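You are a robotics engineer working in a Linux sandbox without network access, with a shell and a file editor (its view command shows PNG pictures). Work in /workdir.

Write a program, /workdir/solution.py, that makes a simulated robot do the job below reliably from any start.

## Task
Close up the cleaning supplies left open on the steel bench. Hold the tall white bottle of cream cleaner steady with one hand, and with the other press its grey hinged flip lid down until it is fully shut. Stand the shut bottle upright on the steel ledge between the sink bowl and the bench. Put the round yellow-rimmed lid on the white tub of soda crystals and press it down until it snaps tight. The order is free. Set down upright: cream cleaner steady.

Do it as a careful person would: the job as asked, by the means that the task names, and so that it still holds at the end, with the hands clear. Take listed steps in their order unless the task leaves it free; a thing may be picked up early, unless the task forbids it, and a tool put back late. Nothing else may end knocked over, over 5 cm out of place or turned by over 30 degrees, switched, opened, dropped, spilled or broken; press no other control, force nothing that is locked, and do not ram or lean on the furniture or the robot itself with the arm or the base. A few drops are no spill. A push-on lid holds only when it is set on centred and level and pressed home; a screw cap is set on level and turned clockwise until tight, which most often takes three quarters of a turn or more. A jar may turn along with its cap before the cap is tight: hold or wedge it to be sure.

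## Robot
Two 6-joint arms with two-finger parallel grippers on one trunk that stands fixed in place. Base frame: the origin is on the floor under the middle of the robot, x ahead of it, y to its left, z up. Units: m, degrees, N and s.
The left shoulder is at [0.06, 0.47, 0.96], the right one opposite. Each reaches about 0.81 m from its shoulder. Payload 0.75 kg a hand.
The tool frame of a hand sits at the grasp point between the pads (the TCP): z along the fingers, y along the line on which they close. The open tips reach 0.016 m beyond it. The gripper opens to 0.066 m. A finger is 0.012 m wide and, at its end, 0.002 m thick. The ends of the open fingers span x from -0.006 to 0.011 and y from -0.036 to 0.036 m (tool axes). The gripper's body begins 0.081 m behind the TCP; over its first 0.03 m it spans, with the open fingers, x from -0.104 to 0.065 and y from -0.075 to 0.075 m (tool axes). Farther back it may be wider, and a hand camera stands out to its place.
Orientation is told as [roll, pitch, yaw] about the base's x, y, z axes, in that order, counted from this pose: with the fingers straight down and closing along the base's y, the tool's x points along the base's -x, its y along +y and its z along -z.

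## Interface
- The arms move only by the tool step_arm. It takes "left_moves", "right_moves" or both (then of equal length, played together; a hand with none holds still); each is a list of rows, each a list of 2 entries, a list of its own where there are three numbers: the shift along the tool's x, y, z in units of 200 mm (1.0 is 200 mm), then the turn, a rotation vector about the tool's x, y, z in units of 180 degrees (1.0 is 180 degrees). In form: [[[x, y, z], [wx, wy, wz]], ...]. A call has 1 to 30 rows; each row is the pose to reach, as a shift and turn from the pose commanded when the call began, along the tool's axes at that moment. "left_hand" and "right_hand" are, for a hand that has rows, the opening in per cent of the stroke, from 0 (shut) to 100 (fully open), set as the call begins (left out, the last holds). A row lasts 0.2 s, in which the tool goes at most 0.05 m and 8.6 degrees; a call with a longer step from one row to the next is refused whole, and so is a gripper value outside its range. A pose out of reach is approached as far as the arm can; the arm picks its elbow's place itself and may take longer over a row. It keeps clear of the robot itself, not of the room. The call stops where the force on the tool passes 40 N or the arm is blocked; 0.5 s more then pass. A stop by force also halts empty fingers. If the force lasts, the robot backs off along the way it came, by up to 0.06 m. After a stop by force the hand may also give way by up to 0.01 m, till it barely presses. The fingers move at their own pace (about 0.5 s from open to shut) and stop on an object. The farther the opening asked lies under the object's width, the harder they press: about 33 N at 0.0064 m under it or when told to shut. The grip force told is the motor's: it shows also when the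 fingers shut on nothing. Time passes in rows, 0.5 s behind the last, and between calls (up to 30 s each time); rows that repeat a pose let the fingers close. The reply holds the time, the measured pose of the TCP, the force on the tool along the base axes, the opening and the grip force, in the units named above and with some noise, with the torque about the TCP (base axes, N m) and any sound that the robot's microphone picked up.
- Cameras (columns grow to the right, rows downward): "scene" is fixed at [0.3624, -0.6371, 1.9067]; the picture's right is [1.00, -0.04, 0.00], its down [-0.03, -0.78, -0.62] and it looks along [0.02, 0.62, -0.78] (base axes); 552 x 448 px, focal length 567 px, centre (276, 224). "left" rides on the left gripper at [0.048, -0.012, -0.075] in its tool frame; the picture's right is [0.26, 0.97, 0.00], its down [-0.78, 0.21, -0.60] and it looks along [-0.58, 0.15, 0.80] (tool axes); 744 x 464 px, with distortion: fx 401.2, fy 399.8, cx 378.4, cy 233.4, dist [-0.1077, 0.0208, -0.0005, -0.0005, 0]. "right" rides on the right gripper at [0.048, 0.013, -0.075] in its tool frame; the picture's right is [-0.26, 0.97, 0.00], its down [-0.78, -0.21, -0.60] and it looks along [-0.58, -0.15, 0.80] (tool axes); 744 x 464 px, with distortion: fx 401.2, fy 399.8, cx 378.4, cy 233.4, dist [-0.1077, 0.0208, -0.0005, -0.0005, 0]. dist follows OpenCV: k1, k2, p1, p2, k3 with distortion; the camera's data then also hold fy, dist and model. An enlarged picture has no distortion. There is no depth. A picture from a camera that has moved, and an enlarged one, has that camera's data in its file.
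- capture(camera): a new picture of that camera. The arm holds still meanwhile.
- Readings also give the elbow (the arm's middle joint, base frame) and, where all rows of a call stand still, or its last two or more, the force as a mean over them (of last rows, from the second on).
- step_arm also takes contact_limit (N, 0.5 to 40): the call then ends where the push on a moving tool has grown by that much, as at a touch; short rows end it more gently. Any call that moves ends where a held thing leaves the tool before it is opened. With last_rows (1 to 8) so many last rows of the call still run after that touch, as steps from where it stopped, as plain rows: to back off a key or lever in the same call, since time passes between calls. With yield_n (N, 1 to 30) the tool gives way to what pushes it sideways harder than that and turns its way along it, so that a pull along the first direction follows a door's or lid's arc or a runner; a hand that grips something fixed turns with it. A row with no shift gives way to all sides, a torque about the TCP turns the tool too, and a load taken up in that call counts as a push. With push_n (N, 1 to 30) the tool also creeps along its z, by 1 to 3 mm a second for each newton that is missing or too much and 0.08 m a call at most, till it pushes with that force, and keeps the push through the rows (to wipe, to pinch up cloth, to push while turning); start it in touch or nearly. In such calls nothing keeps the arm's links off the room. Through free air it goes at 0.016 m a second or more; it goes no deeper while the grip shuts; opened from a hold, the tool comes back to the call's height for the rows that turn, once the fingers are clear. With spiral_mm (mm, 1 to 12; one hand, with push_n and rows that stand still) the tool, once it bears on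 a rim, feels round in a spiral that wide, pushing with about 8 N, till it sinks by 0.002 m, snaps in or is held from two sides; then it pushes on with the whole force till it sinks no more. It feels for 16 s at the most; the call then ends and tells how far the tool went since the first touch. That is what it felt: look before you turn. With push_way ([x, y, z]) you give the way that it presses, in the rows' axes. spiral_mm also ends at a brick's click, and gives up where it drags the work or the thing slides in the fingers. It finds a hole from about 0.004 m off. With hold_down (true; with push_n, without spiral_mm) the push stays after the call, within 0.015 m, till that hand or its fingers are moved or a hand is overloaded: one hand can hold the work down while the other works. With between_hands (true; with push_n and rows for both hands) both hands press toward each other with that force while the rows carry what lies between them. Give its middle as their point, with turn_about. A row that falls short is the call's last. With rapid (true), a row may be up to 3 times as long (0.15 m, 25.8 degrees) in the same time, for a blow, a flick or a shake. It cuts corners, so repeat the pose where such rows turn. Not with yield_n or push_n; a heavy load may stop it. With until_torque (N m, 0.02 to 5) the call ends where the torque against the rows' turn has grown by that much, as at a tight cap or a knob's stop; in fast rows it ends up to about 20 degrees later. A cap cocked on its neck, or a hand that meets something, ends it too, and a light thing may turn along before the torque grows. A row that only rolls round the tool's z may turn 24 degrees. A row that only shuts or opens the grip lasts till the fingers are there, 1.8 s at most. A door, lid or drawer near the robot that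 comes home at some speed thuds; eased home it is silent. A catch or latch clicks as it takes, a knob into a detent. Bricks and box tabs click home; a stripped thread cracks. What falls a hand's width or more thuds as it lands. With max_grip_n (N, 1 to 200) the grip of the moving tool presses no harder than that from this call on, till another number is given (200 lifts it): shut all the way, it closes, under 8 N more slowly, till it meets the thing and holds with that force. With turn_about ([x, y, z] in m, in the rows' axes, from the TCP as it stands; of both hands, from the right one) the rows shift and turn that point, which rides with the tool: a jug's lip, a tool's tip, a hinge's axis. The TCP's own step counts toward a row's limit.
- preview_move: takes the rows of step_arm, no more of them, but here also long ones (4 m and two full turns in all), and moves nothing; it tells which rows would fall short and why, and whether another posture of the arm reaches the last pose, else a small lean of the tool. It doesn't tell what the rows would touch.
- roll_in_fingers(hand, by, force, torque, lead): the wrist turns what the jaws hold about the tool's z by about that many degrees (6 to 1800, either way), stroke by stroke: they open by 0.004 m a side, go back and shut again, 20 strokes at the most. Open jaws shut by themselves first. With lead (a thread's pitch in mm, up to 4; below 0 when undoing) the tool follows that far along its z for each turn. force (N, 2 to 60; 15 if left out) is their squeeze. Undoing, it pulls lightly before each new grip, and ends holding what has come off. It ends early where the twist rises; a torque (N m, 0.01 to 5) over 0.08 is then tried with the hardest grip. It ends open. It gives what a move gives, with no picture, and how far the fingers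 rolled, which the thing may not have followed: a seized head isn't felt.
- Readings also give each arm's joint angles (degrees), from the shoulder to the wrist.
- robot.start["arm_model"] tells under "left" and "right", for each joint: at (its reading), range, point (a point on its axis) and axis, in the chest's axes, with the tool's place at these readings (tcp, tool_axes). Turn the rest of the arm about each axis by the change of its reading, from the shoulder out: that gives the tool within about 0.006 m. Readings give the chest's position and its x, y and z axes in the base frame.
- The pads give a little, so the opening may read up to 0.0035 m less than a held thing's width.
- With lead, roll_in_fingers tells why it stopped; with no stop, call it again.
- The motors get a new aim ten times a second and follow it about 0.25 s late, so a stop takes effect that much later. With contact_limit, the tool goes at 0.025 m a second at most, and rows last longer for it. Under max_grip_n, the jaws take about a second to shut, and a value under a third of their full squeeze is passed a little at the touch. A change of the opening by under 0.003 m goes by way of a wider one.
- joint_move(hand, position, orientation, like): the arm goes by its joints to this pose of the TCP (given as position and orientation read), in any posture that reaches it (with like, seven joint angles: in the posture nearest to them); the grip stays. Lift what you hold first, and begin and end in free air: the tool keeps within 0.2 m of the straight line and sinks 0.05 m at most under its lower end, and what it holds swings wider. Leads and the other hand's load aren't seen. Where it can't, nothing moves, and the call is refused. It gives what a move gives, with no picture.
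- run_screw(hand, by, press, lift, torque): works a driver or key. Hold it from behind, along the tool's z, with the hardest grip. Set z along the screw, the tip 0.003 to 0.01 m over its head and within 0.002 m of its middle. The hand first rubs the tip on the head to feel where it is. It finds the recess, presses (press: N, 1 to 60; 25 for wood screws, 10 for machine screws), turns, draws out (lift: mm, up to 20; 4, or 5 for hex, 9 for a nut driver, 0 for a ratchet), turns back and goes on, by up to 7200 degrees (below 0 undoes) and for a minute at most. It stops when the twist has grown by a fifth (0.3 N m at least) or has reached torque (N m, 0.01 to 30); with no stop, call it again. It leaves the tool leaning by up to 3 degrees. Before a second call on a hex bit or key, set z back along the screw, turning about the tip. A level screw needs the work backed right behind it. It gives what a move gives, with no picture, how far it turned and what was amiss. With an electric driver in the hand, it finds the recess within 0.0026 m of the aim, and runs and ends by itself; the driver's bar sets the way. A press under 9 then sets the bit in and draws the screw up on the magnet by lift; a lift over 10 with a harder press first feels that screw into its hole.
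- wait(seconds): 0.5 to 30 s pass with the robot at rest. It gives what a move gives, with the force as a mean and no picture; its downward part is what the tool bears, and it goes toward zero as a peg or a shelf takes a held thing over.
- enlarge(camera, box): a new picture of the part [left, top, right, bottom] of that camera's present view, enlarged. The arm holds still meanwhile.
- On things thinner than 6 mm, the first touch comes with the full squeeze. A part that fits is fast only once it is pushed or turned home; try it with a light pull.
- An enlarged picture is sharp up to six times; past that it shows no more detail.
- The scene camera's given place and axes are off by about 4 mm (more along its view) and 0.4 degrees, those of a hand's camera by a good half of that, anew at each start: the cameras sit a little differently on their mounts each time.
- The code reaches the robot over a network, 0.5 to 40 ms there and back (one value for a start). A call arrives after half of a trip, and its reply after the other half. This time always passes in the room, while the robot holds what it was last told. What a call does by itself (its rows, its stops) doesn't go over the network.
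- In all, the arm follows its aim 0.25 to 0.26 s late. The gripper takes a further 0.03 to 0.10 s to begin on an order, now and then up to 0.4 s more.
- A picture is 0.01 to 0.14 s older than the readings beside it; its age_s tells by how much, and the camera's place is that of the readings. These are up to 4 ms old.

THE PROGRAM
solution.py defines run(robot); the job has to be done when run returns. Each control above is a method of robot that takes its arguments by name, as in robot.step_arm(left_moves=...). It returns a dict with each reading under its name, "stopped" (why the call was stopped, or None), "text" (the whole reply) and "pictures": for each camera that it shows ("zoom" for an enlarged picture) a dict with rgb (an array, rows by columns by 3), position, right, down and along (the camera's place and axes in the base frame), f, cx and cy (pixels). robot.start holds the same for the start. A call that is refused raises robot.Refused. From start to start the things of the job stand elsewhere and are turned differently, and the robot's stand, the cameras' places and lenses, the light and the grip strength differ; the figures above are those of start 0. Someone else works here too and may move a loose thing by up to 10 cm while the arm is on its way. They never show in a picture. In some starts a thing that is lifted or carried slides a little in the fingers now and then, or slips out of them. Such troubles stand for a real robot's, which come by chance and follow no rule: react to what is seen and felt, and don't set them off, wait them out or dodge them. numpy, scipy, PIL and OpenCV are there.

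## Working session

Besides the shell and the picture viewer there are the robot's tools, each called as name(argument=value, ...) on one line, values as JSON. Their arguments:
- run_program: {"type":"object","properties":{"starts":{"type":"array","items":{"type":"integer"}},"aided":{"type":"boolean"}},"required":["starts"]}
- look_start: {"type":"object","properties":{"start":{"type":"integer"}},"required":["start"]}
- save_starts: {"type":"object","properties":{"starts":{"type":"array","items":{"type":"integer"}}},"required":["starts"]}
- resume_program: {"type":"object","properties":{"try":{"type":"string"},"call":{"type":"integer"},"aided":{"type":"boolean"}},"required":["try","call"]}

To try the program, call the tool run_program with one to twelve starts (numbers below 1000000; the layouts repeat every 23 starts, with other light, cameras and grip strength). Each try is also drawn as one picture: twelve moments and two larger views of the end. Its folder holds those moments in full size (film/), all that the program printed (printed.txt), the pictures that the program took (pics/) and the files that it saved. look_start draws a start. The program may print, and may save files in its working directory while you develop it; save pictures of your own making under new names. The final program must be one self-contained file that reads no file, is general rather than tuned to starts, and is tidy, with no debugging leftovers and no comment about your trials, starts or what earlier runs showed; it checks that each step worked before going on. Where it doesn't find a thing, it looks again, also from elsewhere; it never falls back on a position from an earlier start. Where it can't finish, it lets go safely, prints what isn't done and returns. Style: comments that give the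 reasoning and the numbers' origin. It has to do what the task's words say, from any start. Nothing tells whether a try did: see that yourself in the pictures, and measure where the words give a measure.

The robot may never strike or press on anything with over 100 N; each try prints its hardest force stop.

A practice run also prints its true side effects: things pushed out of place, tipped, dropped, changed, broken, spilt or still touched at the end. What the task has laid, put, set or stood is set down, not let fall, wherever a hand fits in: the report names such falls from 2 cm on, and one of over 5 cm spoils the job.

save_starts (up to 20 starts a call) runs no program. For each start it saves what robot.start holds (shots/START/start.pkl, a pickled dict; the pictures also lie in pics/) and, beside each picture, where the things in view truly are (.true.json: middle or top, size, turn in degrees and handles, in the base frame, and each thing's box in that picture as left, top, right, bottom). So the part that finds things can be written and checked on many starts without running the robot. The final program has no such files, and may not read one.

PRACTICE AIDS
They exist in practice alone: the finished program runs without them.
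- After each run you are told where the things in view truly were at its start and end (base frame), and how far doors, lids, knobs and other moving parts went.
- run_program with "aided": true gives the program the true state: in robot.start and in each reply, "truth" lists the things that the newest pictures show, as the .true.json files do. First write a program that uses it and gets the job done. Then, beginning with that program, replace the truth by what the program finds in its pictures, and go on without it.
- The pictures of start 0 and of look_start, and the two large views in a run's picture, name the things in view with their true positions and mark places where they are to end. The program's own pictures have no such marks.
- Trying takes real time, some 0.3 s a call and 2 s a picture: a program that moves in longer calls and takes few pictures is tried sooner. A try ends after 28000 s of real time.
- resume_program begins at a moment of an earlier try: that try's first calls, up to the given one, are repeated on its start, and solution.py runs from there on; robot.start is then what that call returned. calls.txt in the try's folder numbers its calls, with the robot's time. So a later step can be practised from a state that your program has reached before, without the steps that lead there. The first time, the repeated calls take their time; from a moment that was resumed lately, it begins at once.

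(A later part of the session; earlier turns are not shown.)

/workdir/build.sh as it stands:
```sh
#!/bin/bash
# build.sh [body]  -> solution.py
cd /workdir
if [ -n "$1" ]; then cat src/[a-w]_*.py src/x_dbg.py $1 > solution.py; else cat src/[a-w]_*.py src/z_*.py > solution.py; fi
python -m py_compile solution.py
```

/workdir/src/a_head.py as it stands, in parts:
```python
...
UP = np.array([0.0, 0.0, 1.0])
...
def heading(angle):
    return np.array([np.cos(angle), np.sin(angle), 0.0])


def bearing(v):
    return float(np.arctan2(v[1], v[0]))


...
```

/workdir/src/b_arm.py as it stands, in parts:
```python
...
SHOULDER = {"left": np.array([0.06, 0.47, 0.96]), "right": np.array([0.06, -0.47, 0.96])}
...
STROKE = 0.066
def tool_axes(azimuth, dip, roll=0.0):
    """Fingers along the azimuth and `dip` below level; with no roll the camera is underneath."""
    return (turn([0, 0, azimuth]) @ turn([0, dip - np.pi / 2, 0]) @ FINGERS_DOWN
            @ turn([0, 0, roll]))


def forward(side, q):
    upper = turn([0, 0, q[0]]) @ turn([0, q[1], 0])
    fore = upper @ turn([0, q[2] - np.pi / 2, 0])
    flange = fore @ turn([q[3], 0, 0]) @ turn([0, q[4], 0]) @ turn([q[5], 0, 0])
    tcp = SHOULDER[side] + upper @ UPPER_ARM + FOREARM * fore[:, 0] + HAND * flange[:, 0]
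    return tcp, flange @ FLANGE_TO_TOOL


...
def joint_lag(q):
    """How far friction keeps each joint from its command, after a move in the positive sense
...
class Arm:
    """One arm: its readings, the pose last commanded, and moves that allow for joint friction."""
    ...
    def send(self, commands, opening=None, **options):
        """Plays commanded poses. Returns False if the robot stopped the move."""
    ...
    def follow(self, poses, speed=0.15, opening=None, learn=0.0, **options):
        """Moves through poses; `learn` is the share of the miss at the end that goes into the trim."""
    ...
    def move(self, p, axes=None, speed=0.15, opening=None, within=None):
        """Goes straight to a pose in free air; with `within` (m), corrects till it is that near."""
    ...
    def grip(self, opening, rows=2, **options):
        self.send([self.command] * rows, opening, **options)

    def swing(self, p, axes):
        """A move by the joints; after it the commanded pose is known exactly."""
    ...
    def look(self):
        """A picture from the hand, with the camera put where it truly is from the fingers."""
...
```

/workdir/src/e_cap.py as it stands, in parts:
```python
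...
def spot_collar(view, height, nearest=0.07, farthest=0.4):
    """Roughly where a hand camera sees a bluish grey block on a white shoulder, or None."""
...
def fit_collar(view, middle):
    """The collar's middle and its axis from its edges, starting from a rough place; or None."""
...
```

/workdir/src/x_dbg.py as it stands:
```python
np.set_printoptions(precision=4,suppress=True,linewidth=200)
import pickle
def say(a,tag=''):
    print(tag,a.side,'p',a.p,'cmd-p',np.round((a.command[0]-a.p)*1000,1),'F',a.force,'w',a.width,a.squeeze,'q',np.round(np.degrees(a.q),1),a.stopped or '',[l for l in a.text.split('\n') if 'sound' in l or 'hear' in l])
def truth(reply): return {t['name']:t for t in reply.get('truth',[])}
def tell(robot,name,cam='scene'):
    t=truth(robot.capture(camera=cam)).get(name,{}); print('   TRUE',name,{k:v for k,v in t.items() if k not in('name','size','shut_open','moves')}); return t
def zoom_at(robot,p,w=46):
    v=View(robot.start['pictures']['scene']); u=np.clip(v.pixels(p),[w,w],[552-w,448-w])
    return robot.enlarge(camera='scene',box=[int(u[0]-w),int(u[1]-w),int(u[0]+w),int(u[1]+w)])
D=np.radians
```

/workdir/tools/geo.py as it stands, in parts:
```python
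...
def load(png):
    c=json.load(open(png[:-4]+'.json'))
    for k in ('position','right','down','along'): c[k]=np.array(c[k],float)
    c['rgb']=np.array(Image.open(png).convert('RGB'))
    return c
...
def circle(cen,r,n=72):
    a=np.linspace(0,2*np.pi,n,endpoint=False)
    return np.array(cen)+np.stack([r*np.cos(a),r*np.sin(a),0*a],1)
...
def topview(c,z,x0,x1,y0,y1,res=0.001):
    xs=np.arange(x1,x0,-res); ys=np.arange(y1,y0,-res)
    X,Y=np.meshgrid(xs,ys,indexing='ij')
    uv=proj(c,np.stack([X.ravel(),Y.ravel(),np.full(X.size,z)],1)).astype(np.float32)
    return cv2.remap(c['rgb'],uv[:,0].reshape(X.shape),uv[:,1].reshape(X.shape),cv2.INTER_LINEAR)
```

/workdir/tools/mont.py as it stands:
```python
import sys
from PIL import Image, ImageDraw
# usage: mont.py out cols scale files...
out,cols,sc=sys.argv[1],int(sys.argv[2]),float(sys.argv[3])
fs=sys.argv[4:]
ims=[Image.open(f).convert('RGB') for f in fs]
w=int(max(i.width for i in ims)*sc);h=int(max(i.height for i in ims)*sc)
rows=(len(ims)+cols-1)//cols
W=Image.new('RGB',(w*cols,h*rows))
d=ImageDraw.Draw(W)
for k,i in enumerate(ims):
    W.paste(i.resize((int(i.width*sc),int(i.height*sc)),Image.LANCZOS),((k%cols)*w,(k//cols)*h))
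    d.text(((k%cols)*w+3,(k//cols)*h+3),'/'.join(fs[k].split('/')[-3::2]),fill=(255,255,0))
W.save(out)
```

```bash
cd /workdir && head -20 runs/017_start4/printed.txt | cut -c1-200; python tools/mont.py view/m.png 3 0.75 $(ls runs/017_start4/pics/*.png | tail -n +8 | head -6) $(ls runs/017_start4/pics/*.png | tail -n 5 | grep -v xx) $(ls runs/017_start0/pics/*left.png | tail -n 1)
```

```text
C [0.4   0.021 1.163] hinge 105.94539590092288
  see right (array([0.4062, 0.0147, 1.152 ]), 'tool', array([-31.3,  -5.8, 163.6]))
near right p [ 0.3757 -0.0278  1.1779] cmd-p [ 2.3 -0.3 10.8] F [-10. -11.  -7.] w 0.0662 0.1 q [54.1  1.6 85.8  2.2 30.9 -2.7]  []
  see right (array([0.4057, 0.0132, 1.1571]), 'tool', array([-5.7, -1.3, 54.6]))
  see left (array([0.3963, 0.0295, 1.1619]), 'tool', array([-46.8,   0.4, 141.6]))
near left p [0.3623 0.0768 1.1754] cmd-p [ 1.4 -1.8 10.1] F [-6.3 10.4 -5.5] w 0.0658 0.1 q [-52.4 -10.2 107.4  -0.5   8.1   0.6]  []
  see left (array([0.4026, 0.0266, 1.1608]), 'tool', array([-2.9,  1.4, 66. ]))
hinge 104.99999999999999 50.0
  see left (array([0.4028, 0.0259, 1.1611]), 'tool', array([-0.3,  0.2, 21. ]))
at left p [0.4018 0.0326 1.1635] cmd-p [-6.5 -7.4 10.1] F [-9.2 18.4 -7.9] w 0.0649 0.1 q [-51.7   1.1  97.   -6.4   7.2   7. ]  []
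  see left (array([0.4025, 0.0265, 1.1609]), 'tool', array([ 1.1, -3.1,  5.8]))
grip left p [0.3959 0.0266 1.1639] cmd-p [-0.6 -1.4  9.7] F [-5.7  9.4  0.2] w 0.0316 29.2 q [-52.6   1.3  96.7  -4.8   7.3   4.4]  []
  see left (array([0.4092, 0.0155, 1.1639]), 'tool', array([-4.4,  4. , 16.2]))
   TRUE cream cleaner bottle {'centre': [0.397, 0.018, 1.036], 'yaw': -25.0, 'tilt': 1, 'foot_top_z': [0.888, 1.185]}
start right p [0.3923 0.0334 1.2261] cmd-p [-1.8 -0.4 10.5] F [-10.  -19.3 -14.4] w 0.0002 22.8 q [57.3 16.1 56.7 -3.  45.3  3.1]  []
swept right p [0.4004 0.0005 1.2   ] cmd-p [-4.2 -8.6 23.1] F [11.3 17.7 10.8] w 0.0002 22.3 q [53.6  9.4 71.6  2.4 36.8 -2.5]  ['heard: click']
   TRUE cream cleaner flip lid {'centre': [0.395, 0.016, 1.185], 'handles': [[0.398, 0.002, 1.186]], 'axis': [-0.98, -0.22, -0.02], 'pivot': [0.392, 0.031, 1.175], 'now': -0.0}
 left p [0.3959 0.0266 1.1639] cmd-p [-0.6 -1.4  9.7] F [-5.7  9.4  0.2] w 0.0316 29.2 q [-52.6   1.3  96.7  -4.8   7.3   4.4]  []
press right p [ 0.4003 -0.001   1.1998] cmd-p [-3.6 -6.4 17. ] F [10.7 15.6 10. ] w 0.0002 22.8 q [53.5  8.8 72.8  2.5 35.5 -2.5]  []
   TRUE cream cleaner flip lid {'centre': [0.395, 0.016, 1.185], 'handles': [[0.398, 0.002, 1.186]], 'axis': [-0.98, -0.22, -0.02], 'pivot': [0.392, 0.031, 1.175], 'now': -0.0}
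```

View /workdir/view/m.png

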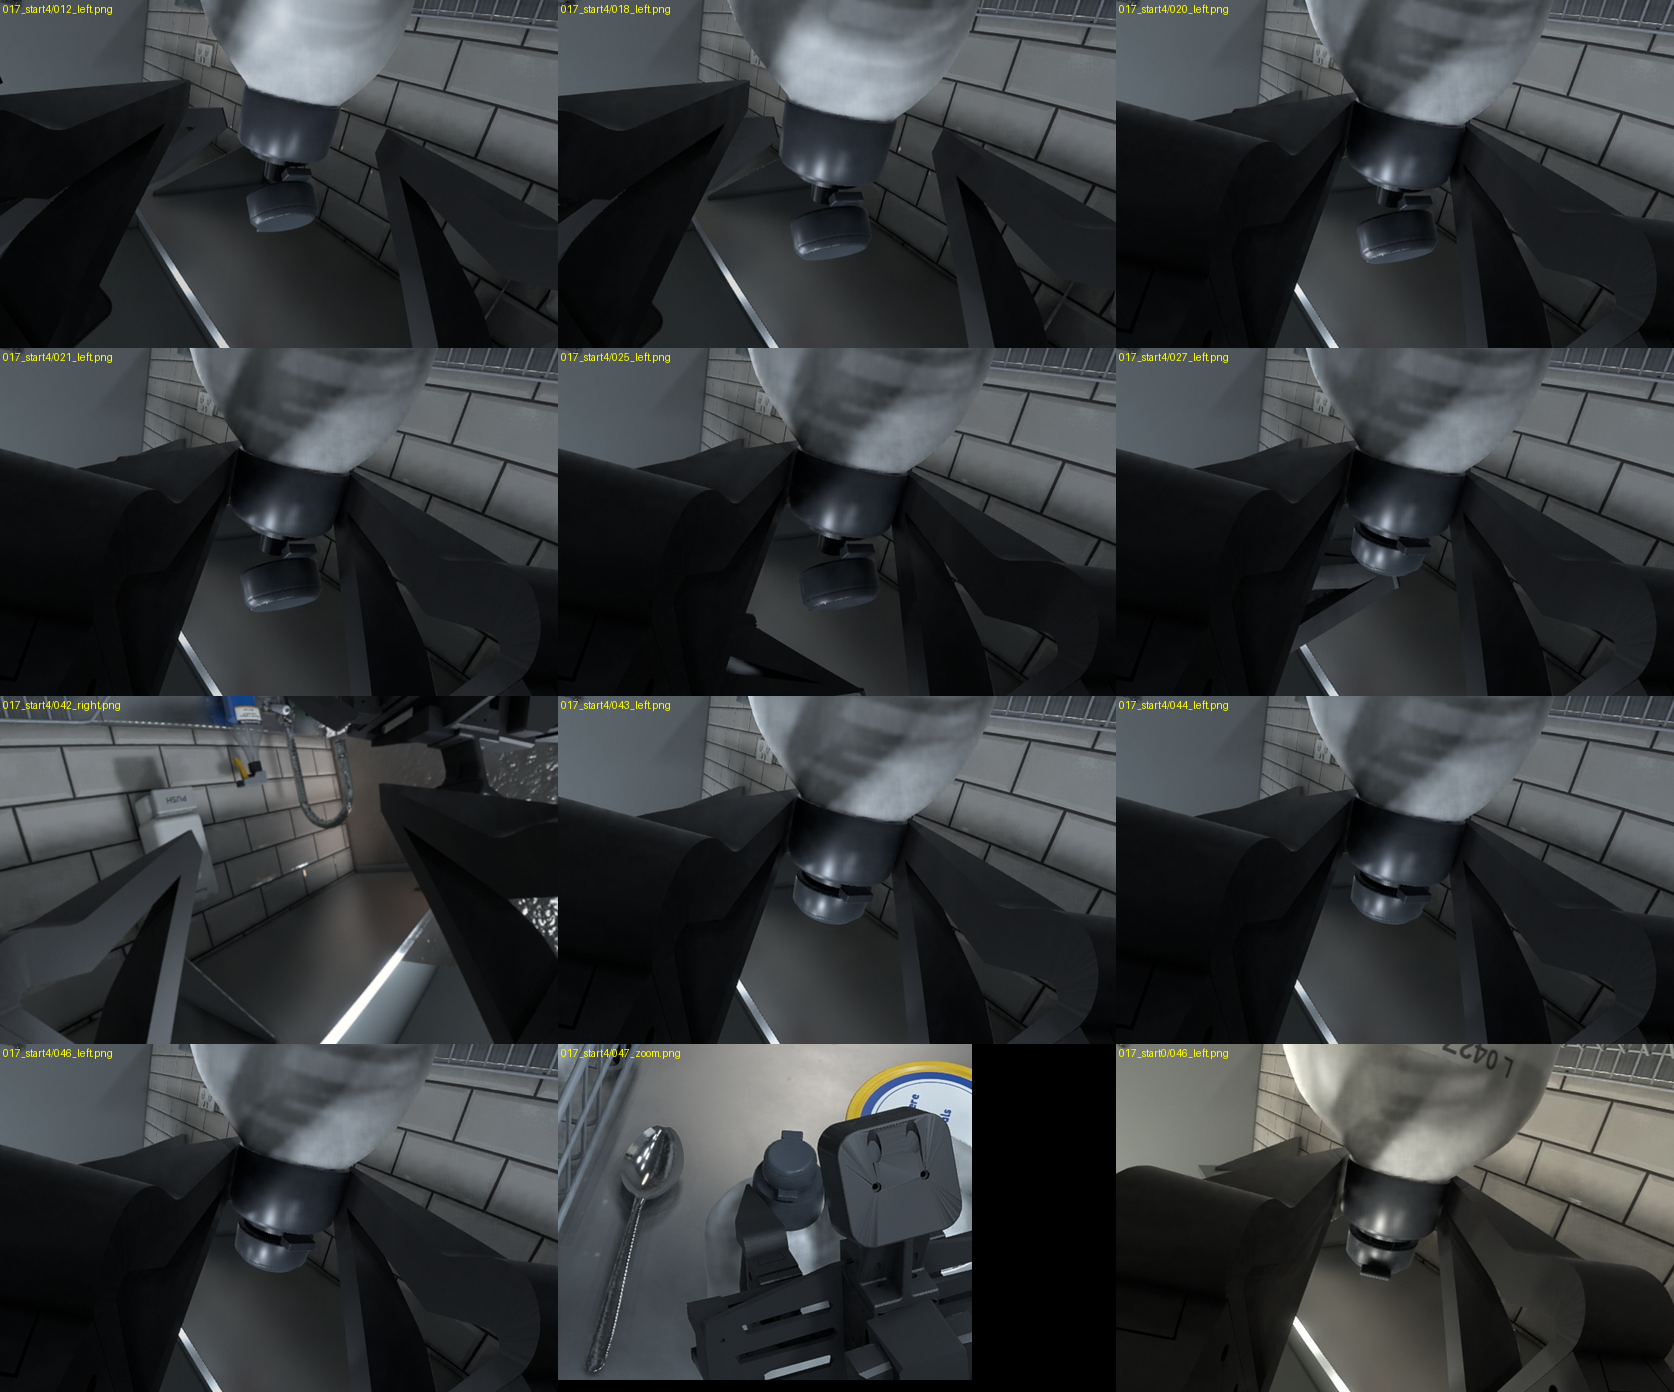

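```bash
cd /workdir
cat > /tmp/b.py <<'EOF'
import sys,glob,pickle,time
sys.path.insert(0,'tools'); import geo, numpy as np, cv2
from PIL import Image
T=[]
for s in list(range(0,14))+[22,26,29,33,34,38,20]:
    t=geo.truth(s); L=np.array(t['lid']['centre']); le=L+[0.22,0.525,0]
    c=geo.load(f'shots/{s}/pics/000_scene.png')
    im=geo.topview(c,0.884,0.15,0.95,-0.15,0.75,0.003).copy()
    def px(x,y): return int((0.75-y)/0.003),int((0.95-x)/0.003)
    for x in (-0.27,0.27):
        for y in (-0.07,0.07): cv2.circle(im,px(le[0]+x,le[1]+y),2,(255,0,0),-1)
    for y in (-0.1,0.2,0.6): cv2.circle(im,px(L[0]-0.135,y),2,(0,255,0),-1)
    cv2.putText(im,str(s),(5,15),0,0.5,(255,255,0))
    T.append(im)
Image.fromarray(np.vstack([np.hstack(T[i:i+6]) for i in range(0,18,6)]+[np.hstack(T[18:21]+T[18:21])])).save('view/m.png')
EOF
python /tmp/b.py
```

```text
(no output)
```

View /workdir/view/m.png

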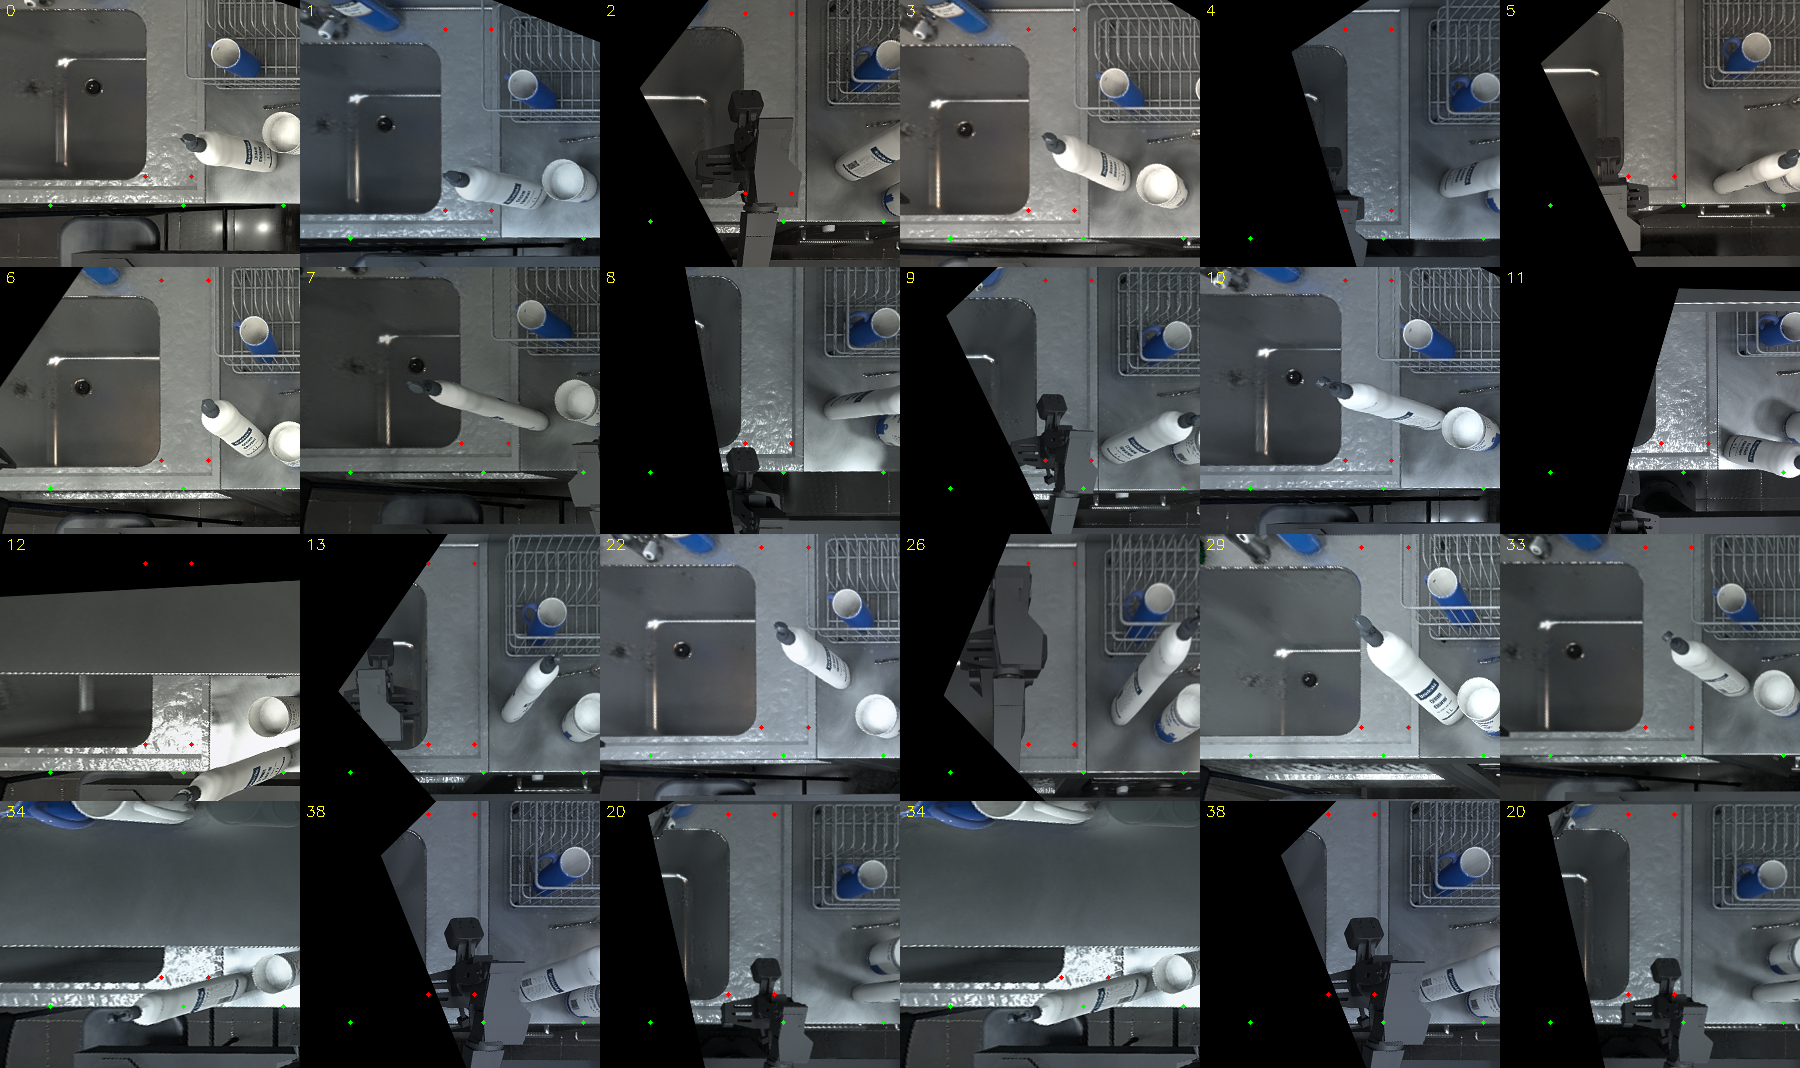

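```bash
cd /workdir && cat > /tmp/common.py <<'EOF'
def see(a,guess=None):
    v=a.look()
    r=None if guess is None else fit_collar(v,guess)
    if r is None:
        c=spot_collar(v,1.163); r=None if c is None else fit_collar(v,c)
    print('  see',a.side,None if r is None else (r[0],'tool',np.round(1000*a.axes.T@(r[0]-a.p),1)))
    return v,r
EOF
cat /tmp/common.py - > /tmp/body.py <<'EOF'
def run(robot):
    T=truth(robot.start); B=np.array(T['cream cleaner bottle']['centre']); L=np.array(T['lid']['centre'])
    C=np.array([B[0],B[1],1.163]); l=Arm(robot,'left')
    az=min(bearing(C-SHOULDER['left']),D(-52)); u=heading(az)
    l.swing(C-0.16*u+0.04*UP,tool_axes(az,D(28)))
    v,(c,up)=see(l)
    R=tool_axes(az,D(20)); G=np.array([0.002,0,0.006])
    l.move(c-0.06*R[:,2],R); v,(c,up)=see(l,c)
    l.move(c-R@(G+[0,0,0.015]),R,speed=0.08); v,(c,up)=see(l,c)
    l.move(c-R@G,R,speed=0.05,within=0.0015); say(l,'at'); v,(c,up)=see(l,c)
    l.grip(0.0,rows=4); say(l,'grip'); tell(robot,'cream cleaner bottle','left')
    p0=l.p.copy()
    def go(p,R,tag):
        q0=l.q; l.follow([(p,R)],0.06); 
        lead=np.degrees(l.lead); s=(l.q<q0).astype(int); base=np.degrees(joint_lag(l.q))[s,np.arange(6)]
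        print(tag,'dz',round((l.p[2]-p0[2])*1000,1),'sense',s,'extra',np.round(lead-base,2),'q',np.round(np.degrees(l.q)),'F',l.force,l.stopped or ''); tell(robot,'cream cleaner bottle','left')
    go(p0+0.05*UP,R,'up'); go(p0+0.08*UP,R,'up'); go(p0+0.05*UP,R,'down')
    goal=np.array([L[0]+0.22,L[1]+0.525,p0[2]]); az=bearing(goal-SHOULDER['left']); R2=tool_axes(az,D(20))
    go(np.array([p0[0],goal[1],p0[2]+0.05]),tool_axes(bearing(np.array([p0[0],goal[1],0])-SHOULDER['left']),D(20)),'y')
    go(goal+0.05*UP,R2,'x'); go(goal+0.08*UP,R2,'up'); go(goal+0.04*UP,R2,'down')
    for z in (0.02,0.01,0,-0.01,-0.02): go(goal+z*UP,R2,'down')
    l.send([forward('left',l.q+joint_lag(l.q).mean(0))]*2); say(l,'relaxed')
    l.grip(STROKE,rows=3); say(l,'open'); tell(robot,'cream cleaner bottle','left')
    l.move(l.p-0.07*R2[:,2],R2,speed=0.06); see(l); tell(robot,'cream cleaner bottle','left')
EOF
./build.sh /tmp/body.py
```

```text
(no output)
```

run_program(starts=[7,3], aided=true)

```text
start 7: the program crashed; ended at 23 s after 20 calls; force stops 0; side effects: cream cleaner is still touched; picture: runs/018_start7/film.png
truly, at the start (base frame, m): cream cleaner bottle middle [0.485, 0.039, 1.036], turned 76.0 degrees; cream cleaner flip lid middle [0.474, 0.034, 1.193], turned to 50.0 degrees (shut 0.0, open 165.0); sink ledge top [0.69, 0.195, 0.88], turned -90.0 degrees; soda crystals tub middle [0.512, -0.161, 0.942], turned -109.0 degrees; lid middle [0.47, -0.33, 0.893], turned -90.0 degrees
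truly, at the end (base frame, m): cream cleaner bottle middle [0.698, 0.199, 1.068], turned 100.0 degrees; cream cleaner flip lid middle [0.69, 0.192, 1.225], turned to 50.0 degrees (shut 0.0, open 165.0); sink ledge top [0.69, 0.195, 0.88], turned -90.0 degrees; soda crystals tub middle [0.512, -0.161, 0.942], turned -109.0 degrees; dish soap dispenser push pad middle [0.952, 0.16, 1.172], slid to -0.0 (shut 0.0, open 0.012); lid middle [0.47, -0.33, 0.893], turned -90.0 degrees; spray trigger middle [0.984, 0.383, 1.112], turned to -0.0 degrees (shut 0.0, open 20.0); mug middle [0.745, -0.04, 0.959], turned 60.0 degrees; spray head middle [0.98, 0.407, 1.023], turned -80.0 degrees; tap spout middle [0.879, 0.57, 1.199], turned to 0.0 degrees (shut -55.0, open 55.0); tap lever middle [0.9, 0.488, 0.979], turned to 0.0 degrees (shut 0.0, open 38.0); spray bottle middle [0.976, 0.428, 0.998], turned -80.0 degrees
truly, parts that move: cream cleaner flip lid turns from 0 (shut) to 165 (open) degrees: 50 at the start, 50 to 50 on the way, 50 at the end; dish soap dispenser push pad slides from 0 (shut) to 12 (open) mm: -0 at the start, -0 to -0 on the way, -0 at the end; spray trigger turns from 0 (shut) to 20 (open) degrees: -0 at the start, -0 to -0 on the way, -0 at the end; tap spout turns from -55 (shut) to 55 (open) degrees: 0 at the start, 0 to 0 on the way, 0 at the end; tap lever turns from 0 (shut) to 38 (open) degrees: 0 at the start, 0 to 0 on the way, 0 at the end
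43.7  11.1  81.6 -24.4  19.2  26.2]  []
  see left (array([0.4802, 0.0302, 1.1573]), 'tool', array([0.5, 0. , 6.7]))
grip left p [0.4775 0.0345 1.1611] cmd-p [-0.2 -1.9  8.9] F [-5.5  7.   0.7] w 0.0322 31.9 q [-43.8  11.3  81.3 -23.2  18.9  24.8]  []
   TRUE cream cleaner bottle {'centre': [0.485, 0.039, 1.036], 'yaw': 76.0, 'tilt': 0, 'foot_top_z': [0.888, 1.184]}
up dz 35.8 sense [0 0 1 0 0 1] extra [-0.16 -0.71 -0.61  0.14 -0.42 -0.42] q [-43.  13.  72. -17.  29.  18.] F [-16.   13.9 -15.5] 
   TRUE cream cleaner bottle {'centre': [0.484, 0.039, 1.072], 'yaw': 73.0, 'tilt': 1, 'foot_top_z': [0.923, 1.221]}
up dz 65.3 sense [1 0 1 0 0 1] extra [-0.02 -0.68 -0.64 -0.32 -0.55 -0.22] q [-44.  14.  64. -14.  35.  15.] F [-14.7  15.3 -17.2] 
   TRUE cream cleaner bottle {'centre': [0.483, 0.036, 1.101], 'yaw': 72.0, 'tilt': 1, 'foot_top_z': [0.953, 1.25]}
down dz 30.9 sense [0 1 0 1 1 0] extra [ 0.   -0.98 -0.93 -0.71 -0.3   0.26] q [-44.  13.  72. -16.  29.  18.] F [ 19.5 -18.5   2.1] 
   TRUE cream cleaner bottle {'centre': [0.485, 0.037, 1.067], 'yaw': 73.0, 'tilt': 1, 'foot_top_z': [0.919, 1.216]}
y dz 35.7 sense [0 1 0 0 1 1] extra [-0.27 -0.99 -0.6   0.68 -0.25 -0.94] q [-33.  -8.  97.  -1.  23.   1.] F [ 16.6 -10.9   2.6] 
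   TRUE cream cleaner bottle {'centre': [0.487, 0.196, 1.07], 'yaw': 91.0, 'tilt': 1, 'foot_top_z': [0.921, 1.219]}
x dz 34.4 sense [0 0 1 0 0 1] extra [-0.1  -1.02 -0.01 -0.03 -0.85 -0.29] q [-23.  36.  35.   0.  42.   0.] F [-30.2  14.2 -20.1] 
   TRUE cream cleaner bottle {'centre': [0.698, 0.199, 1.068], 'yaw': 100.0, 'tilt': 1, 'foot_top_z': [0.92, 1.217]}
Traceback (most recent call last):
  File "solution.py", line 607, in run
    go(goal+0.05*UP,R2,'x'); go(goal+0.08*UP,R2,'up'); go(goal+0.04*UP,R2,'down')
                             ~~^^^^^^^^^^^^^^^^^^^^^^
  File "solution.py", line 601, in go
    q0=l.q; l.follow([(p,R)],0.06);
            ~~~~~~~~^^^^^^^^^^^^^^
  File "solution.py", line 191, in follow
    commands, q, self.lead, moved = self.plan(poses, speed)
                                    ~~~~~~~~~^^^^^^^^^^^^^^
  File "solution.py", line 156, in plan
    raise Trouble(f"the {self.side} arm cannot reach {np.round(way[k + 1][0], 3)}")
<run_path>.Trouble: the left arm cannot reach [0.69  0.195 1.241]

start 3: the program ran to its end; ended at 37 s after 40 calls; force stops 0; side effects: none; picture: runs/018_start3/film.png
truly, at the start (base frame, m): cream cleaner bottle middle [0.416, 0.089, 1.036], turned -179.0 degrees; cream cleaner flip lid middle [0.424, 0.079, 1.193], turned to 50.0 degrees (shut 0.0, open 165.0); sink ledge top [0.59, 0.295, 0.88], turned -90.0 degrees; soda crystals tub middle [0.37, -0.062, 0.942], turned -161.0 degrees; teaspoon middle [0.53, -0.535, 0.895], turned -88.0 degrees; lid middle [0.37, -0.23, 0.893], turned -90.0 degrees; dish brush middle [0.578, -0.43, 0.908], turned 86.0 degrees; cereal bowl middle [0.585, -0.68, 0.922], turned -90.0 degrees
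truly, at the end (base frame, m): cream cleaner bottle middle [0.586, 0.289, 1.028], turned -146.0 degrees; cream cleaner flip lid middle [0.597, 0.285, 1.185], turned to 50.0 degrees (shut 0.0, open 165.0); soda crystals tub middle [0.37, -0.062, 0.942], turned -161.0 degrees; dish soap dispenser push pad middle [0.852, 0.26, 1.172], slid to -0.0 (shut 0.0, open 0.012); teaspoon middle [0.53, -0.535, 0.895], turned -88.0 degrees; lid middle [0.37, -0.23, 0.893], turned -90.0 degrees; mug middle [0.645, 0.06, 0.959], turned 60.0 degrees; dish brush middle [0.578, -0.43, 0.908], turned 86.0 degrees; spray trigger middle [0.884, 0.483, 1.112], turned to -0.0 degrees (shut 0.0, open 20.0); spray head middle [0.88, 0.507, 1.023], turned -80.0 degrees; cereal bowl middle [0.585, -0.68, 0.922], turned -90.0 degrees; tap spout middle [0.779, 0.67, 1.199], turned to 0.0 degrees (shut -55.0, open 55.0); tap lever middle [0.8, 0.588, 0.979], turned to 0.0 degrees (shut 0.0, open 38.0)
truly, parts that move: cream cleaner flip lid turns from 0 (shut) to 165 (open) degrees: 50 at the start, 50 to 50 on the way, 50 at the end; dish soap dispenser push pad slides from 0 (shut) to 12 (open) mm: -0 at the start, -0 to -0 on the way, -0 at the end; spray trigger turns from 0 (shut) to 20 (open) degrees: -0 at the start, -0 to -0 on the way, -0 at the end; tap spout turns from -55 (shut) to 55 (open) degrees: 0 at the start, 0 to 0 on the way, 0 at the end; tap lever turns from 0 (shut) to 38 (open) degrees: 0 at the start, 0 to 0 on the way, 0 at the end
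[-18.   3.  84.  -0.  25.   0.] F [-17.2   6.3 -16.3] 
   TRUE cream cleaner bottle {'centre': [0.59, 0.291, 1.074], 'yaw': -146.0, 'tilt': 1, 'foot_top_z': [0.925, 1.223]}
up dz 66.7 sense [1 0 1 0 0 1] extra [ 0.19 -0.7  -0.55 -0.94 -0.55  0.84] q [-18.   4.  77.   1.  31.  -1.] F [-17.9   7.9 -17.2] 
   TRUE cream cleaner bottle {'centre': [0.59, 0.292, 1.104], 'yaw': -145.0, 'tilt': 1, 'foot_top_z': [0.955, 1.253]}
down dz 22.3 sense [0 1 0 1 1 0] extra [ 0.1  -1.2  -0.42 -0.26 -0.6   0.43] q [-18.   3.  86.  -0.  23.  -0.] F [21.6 -8.3  2.6] 
   TRUE cream cleaner bottle {'centre': [0.589, 0.288, 1.06], 'yaw': -146.0, 'tilt': 2, 'foot_top_z': [0.911, 1.21]}
down dz 5.2 sense [0 1 0 0 1 0] extra [-0.05 -1.05 -0.25 -0.16 -0.64  0.19] q [-18.   3.  90.   0.  19.   0.] F [19.1 -6.8 -0.2] 
   TRUE cream cleaner bottle {'centre': [0.59, 0.292, 1.043], 'yaw': -146.0, 'tilt': 1, 'foot_top_z': [0.894, 1.192]}
down dz -4.3 sense [1 1 0 0 1 1] extra [ 0.14 -0.92 -0.32 -1.95 -0.69  1.65] q [-18.   3.  91.   1.  17.  -2.] F [19.5 -6.1  0.3] 
   TRUE cream cleaner bottle {'centre': [0.589, 0.29, 1.033], 'yaw': -145.0, 'tilt': 1, 'foot_top_z': [0.884, 1.182]}
down dz -9.3 sense [0 1 0 1 1 0] extra [-0.02 -0.67 -0.18  0.91 -0.3  -1.01] q [-18.   3.  93.  -2.  15.   1.] F [18.  -6.8  1.7] 
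   TRUE cream cleaner bottle {'centre': [0.588, 0.289, 1.029], 'yaw': -146.0, 'tilt': 1, 'foot_top_z': [0.88, 1.178]}
down dz -9.6 sense [1 1 0 0 1 1] extra [ 0.11  0.14 -0.14  0.6   0.14 -0.4 ] q [-18.   2.  95.  -1.  13.   0.] F [16.9 -4.   4.5] 
   TRUE cream cleaner bottle {'centre': [0.587, 0.289, 1.028], 'yaw': -146.0, 'tilt': 1, 'foot_top_z': [0.88, 1.177]}
down dz -9.5 sense [1 1 0 0 1 1] extra [ 0.35  2.74  0.35 -0.02  0.91  0.02] q [-18.   2.  96.   0.  10.  -0.] F [ 6.3 -1.6 13.8] 
   TRUE cream cleaner bottle {'centre': [0.588, 0.289, 1.028], 'yaw': -146.0, 'tilt': 1, 'foot_top_z': [0.88, 1.177]}
relaxed left p [0.5901 0.2949 1.1522] cmd-p [-3.   0.9 14.9] F [ 6.  -0.8  1.3] w 0.0326 25.5 q [-18.3   2.3  95.9   0.6  10.   -0.7]  []
open left p [0.5901 0.2948 1.1522] cmd-p [-3.   1.  14.9] F [3.2 1.6 2.9] w 0.0657 0.0 q [-18.3   2.3  95.9   0.9  10.   -0.8]  []
   TRUE cream cleaner bottle {'centre': [0.586, 0.289, 1.028], 'yaw': -146.0, 'tilt': 0, 'foot_top_z': [0.88, 1.176]}
  see left (array([0.5913, 0.2916, 1.1456]), 'tool', array([ 4.6, -2.5, 75.1]))
   TRUE cream cleaner bottle {'centre': [0.586, 0.289, 1.028], 'yaw': -146.0, 'tilt': 0, 'foot_top_z': [0.88, 1.176]}
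```

```bash
cd /workdir && sed -e "s/'centre': //; s/'foot_top_z'//; s/TRUE cream cleaner bottle//" runs/018_start7/printed.txt | cut -c1-160 | head -22
```

```text
  see left (array([0.4837, 0.0348, 1.1528]), 'tool', array([-34.7,  -5.4, 167.8]))
  see left (array([0.4798, 0.0307, 1.1558]), 'tool', array([-3. , -6.2, 60.4]))
  see left (array([0.48  , 0.0306, 1.1567]), 'tool', array([-0.1, -0.9, 21. ]))
at left p [0.4764 0.0351 1.16  ] cmd-p [ 0.9 -2.5 10. ] F [-12.1  10.9  -4.6] w 0.0661 0.1 q [-43.7  11.1  81.6 -24.4  19.2  26.2]  []
  see left (array([0.4802, 0.0302, 1.1573]), 'tool', array([0.5, 0. , 6.7]))
grip left p [0.4775 0.0345 1.1611] cmd-p [-0.2 -1.9  8.9] F [-5.5  7.   0.7] w 0.0322 31.9 q [-43.8  11.3  81.3 -23.2  18.9  24.8]  []
    {[0.485, 0.039, 1.036], 'yaw': 76.0, 'tilt': 0, : [0.888, 1.184]}
up dz 35.8 sense [0 0 1 0 0 1] extra [-0.16 -0.71 -0.61  0.14 -0.42 -0.42] q [-43.  13.  72. -17.  29.  18.] F [-16.   13.9 -15.5] 
    {[0.484, 0.039, 1.072], 'yaw': 73.0, 'tilt': 1, : [0.923, 1.221]}
up dz 65.3 sense [1 0 1 0 0 1] extra [-0.02 -0.68 -0.64 -0.32 -0.55 -0.22] q [-44.  14.  64. -14.  35.  15.] F [-14.7  15.3 -17.2] 
    {[0.483, 0.036, 1.101], 'yaw': 72.0, 'tilt': 1, : [0.953, 1.25]}
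down dz 30.9 sense [0 1 0 1 1 0] extra [ 0.   -0.98 -0.93 -0.71 -0.3   0.26] q [-44.  13.  72. -16.  29.  18.] F [ 19.5 -18.5   2.1] 
    {[0.485, 0.037, 1.067], 'yaw': 73.0, 'tilt': 1, : [0.919, 1.216]}
y dz 35.7 sense [0 1 0 0 1 1] extra [-0.27 -0.99 -0.6   0.68 -0.25 -0.94] q [-33.  -8.  97.  -1.  23.   1.] F [ 16.6 -10.9   2.6] 
    {[0.487, 0.196, 1.07], 'yaw': 91.0, 'tilt': 1, : [0.921, 1.219]}
x dz 34.4 sense [0 0 1 0 0 1] extra [-0.1  -1.02 -0.01 -0.03 -0.85 -0.29] q [-23.  36.  35.   0.  42.   0.] F [-30.2  14.2 -20.1] 
    {[0.698, 0.199, 1.068], 'yaw': 100.0, 'tilt': 1, : [0.92, 1.217]}
Traceback (most recent call last):
```

```bash
cd /workdir
python tools/mont.py view/m.png 3 0.7 shots/{0,1,3,7,12,20}/pics/000_left.png shots/{0,1,17}/pics/000_right.png
```

```text
(no output)
```

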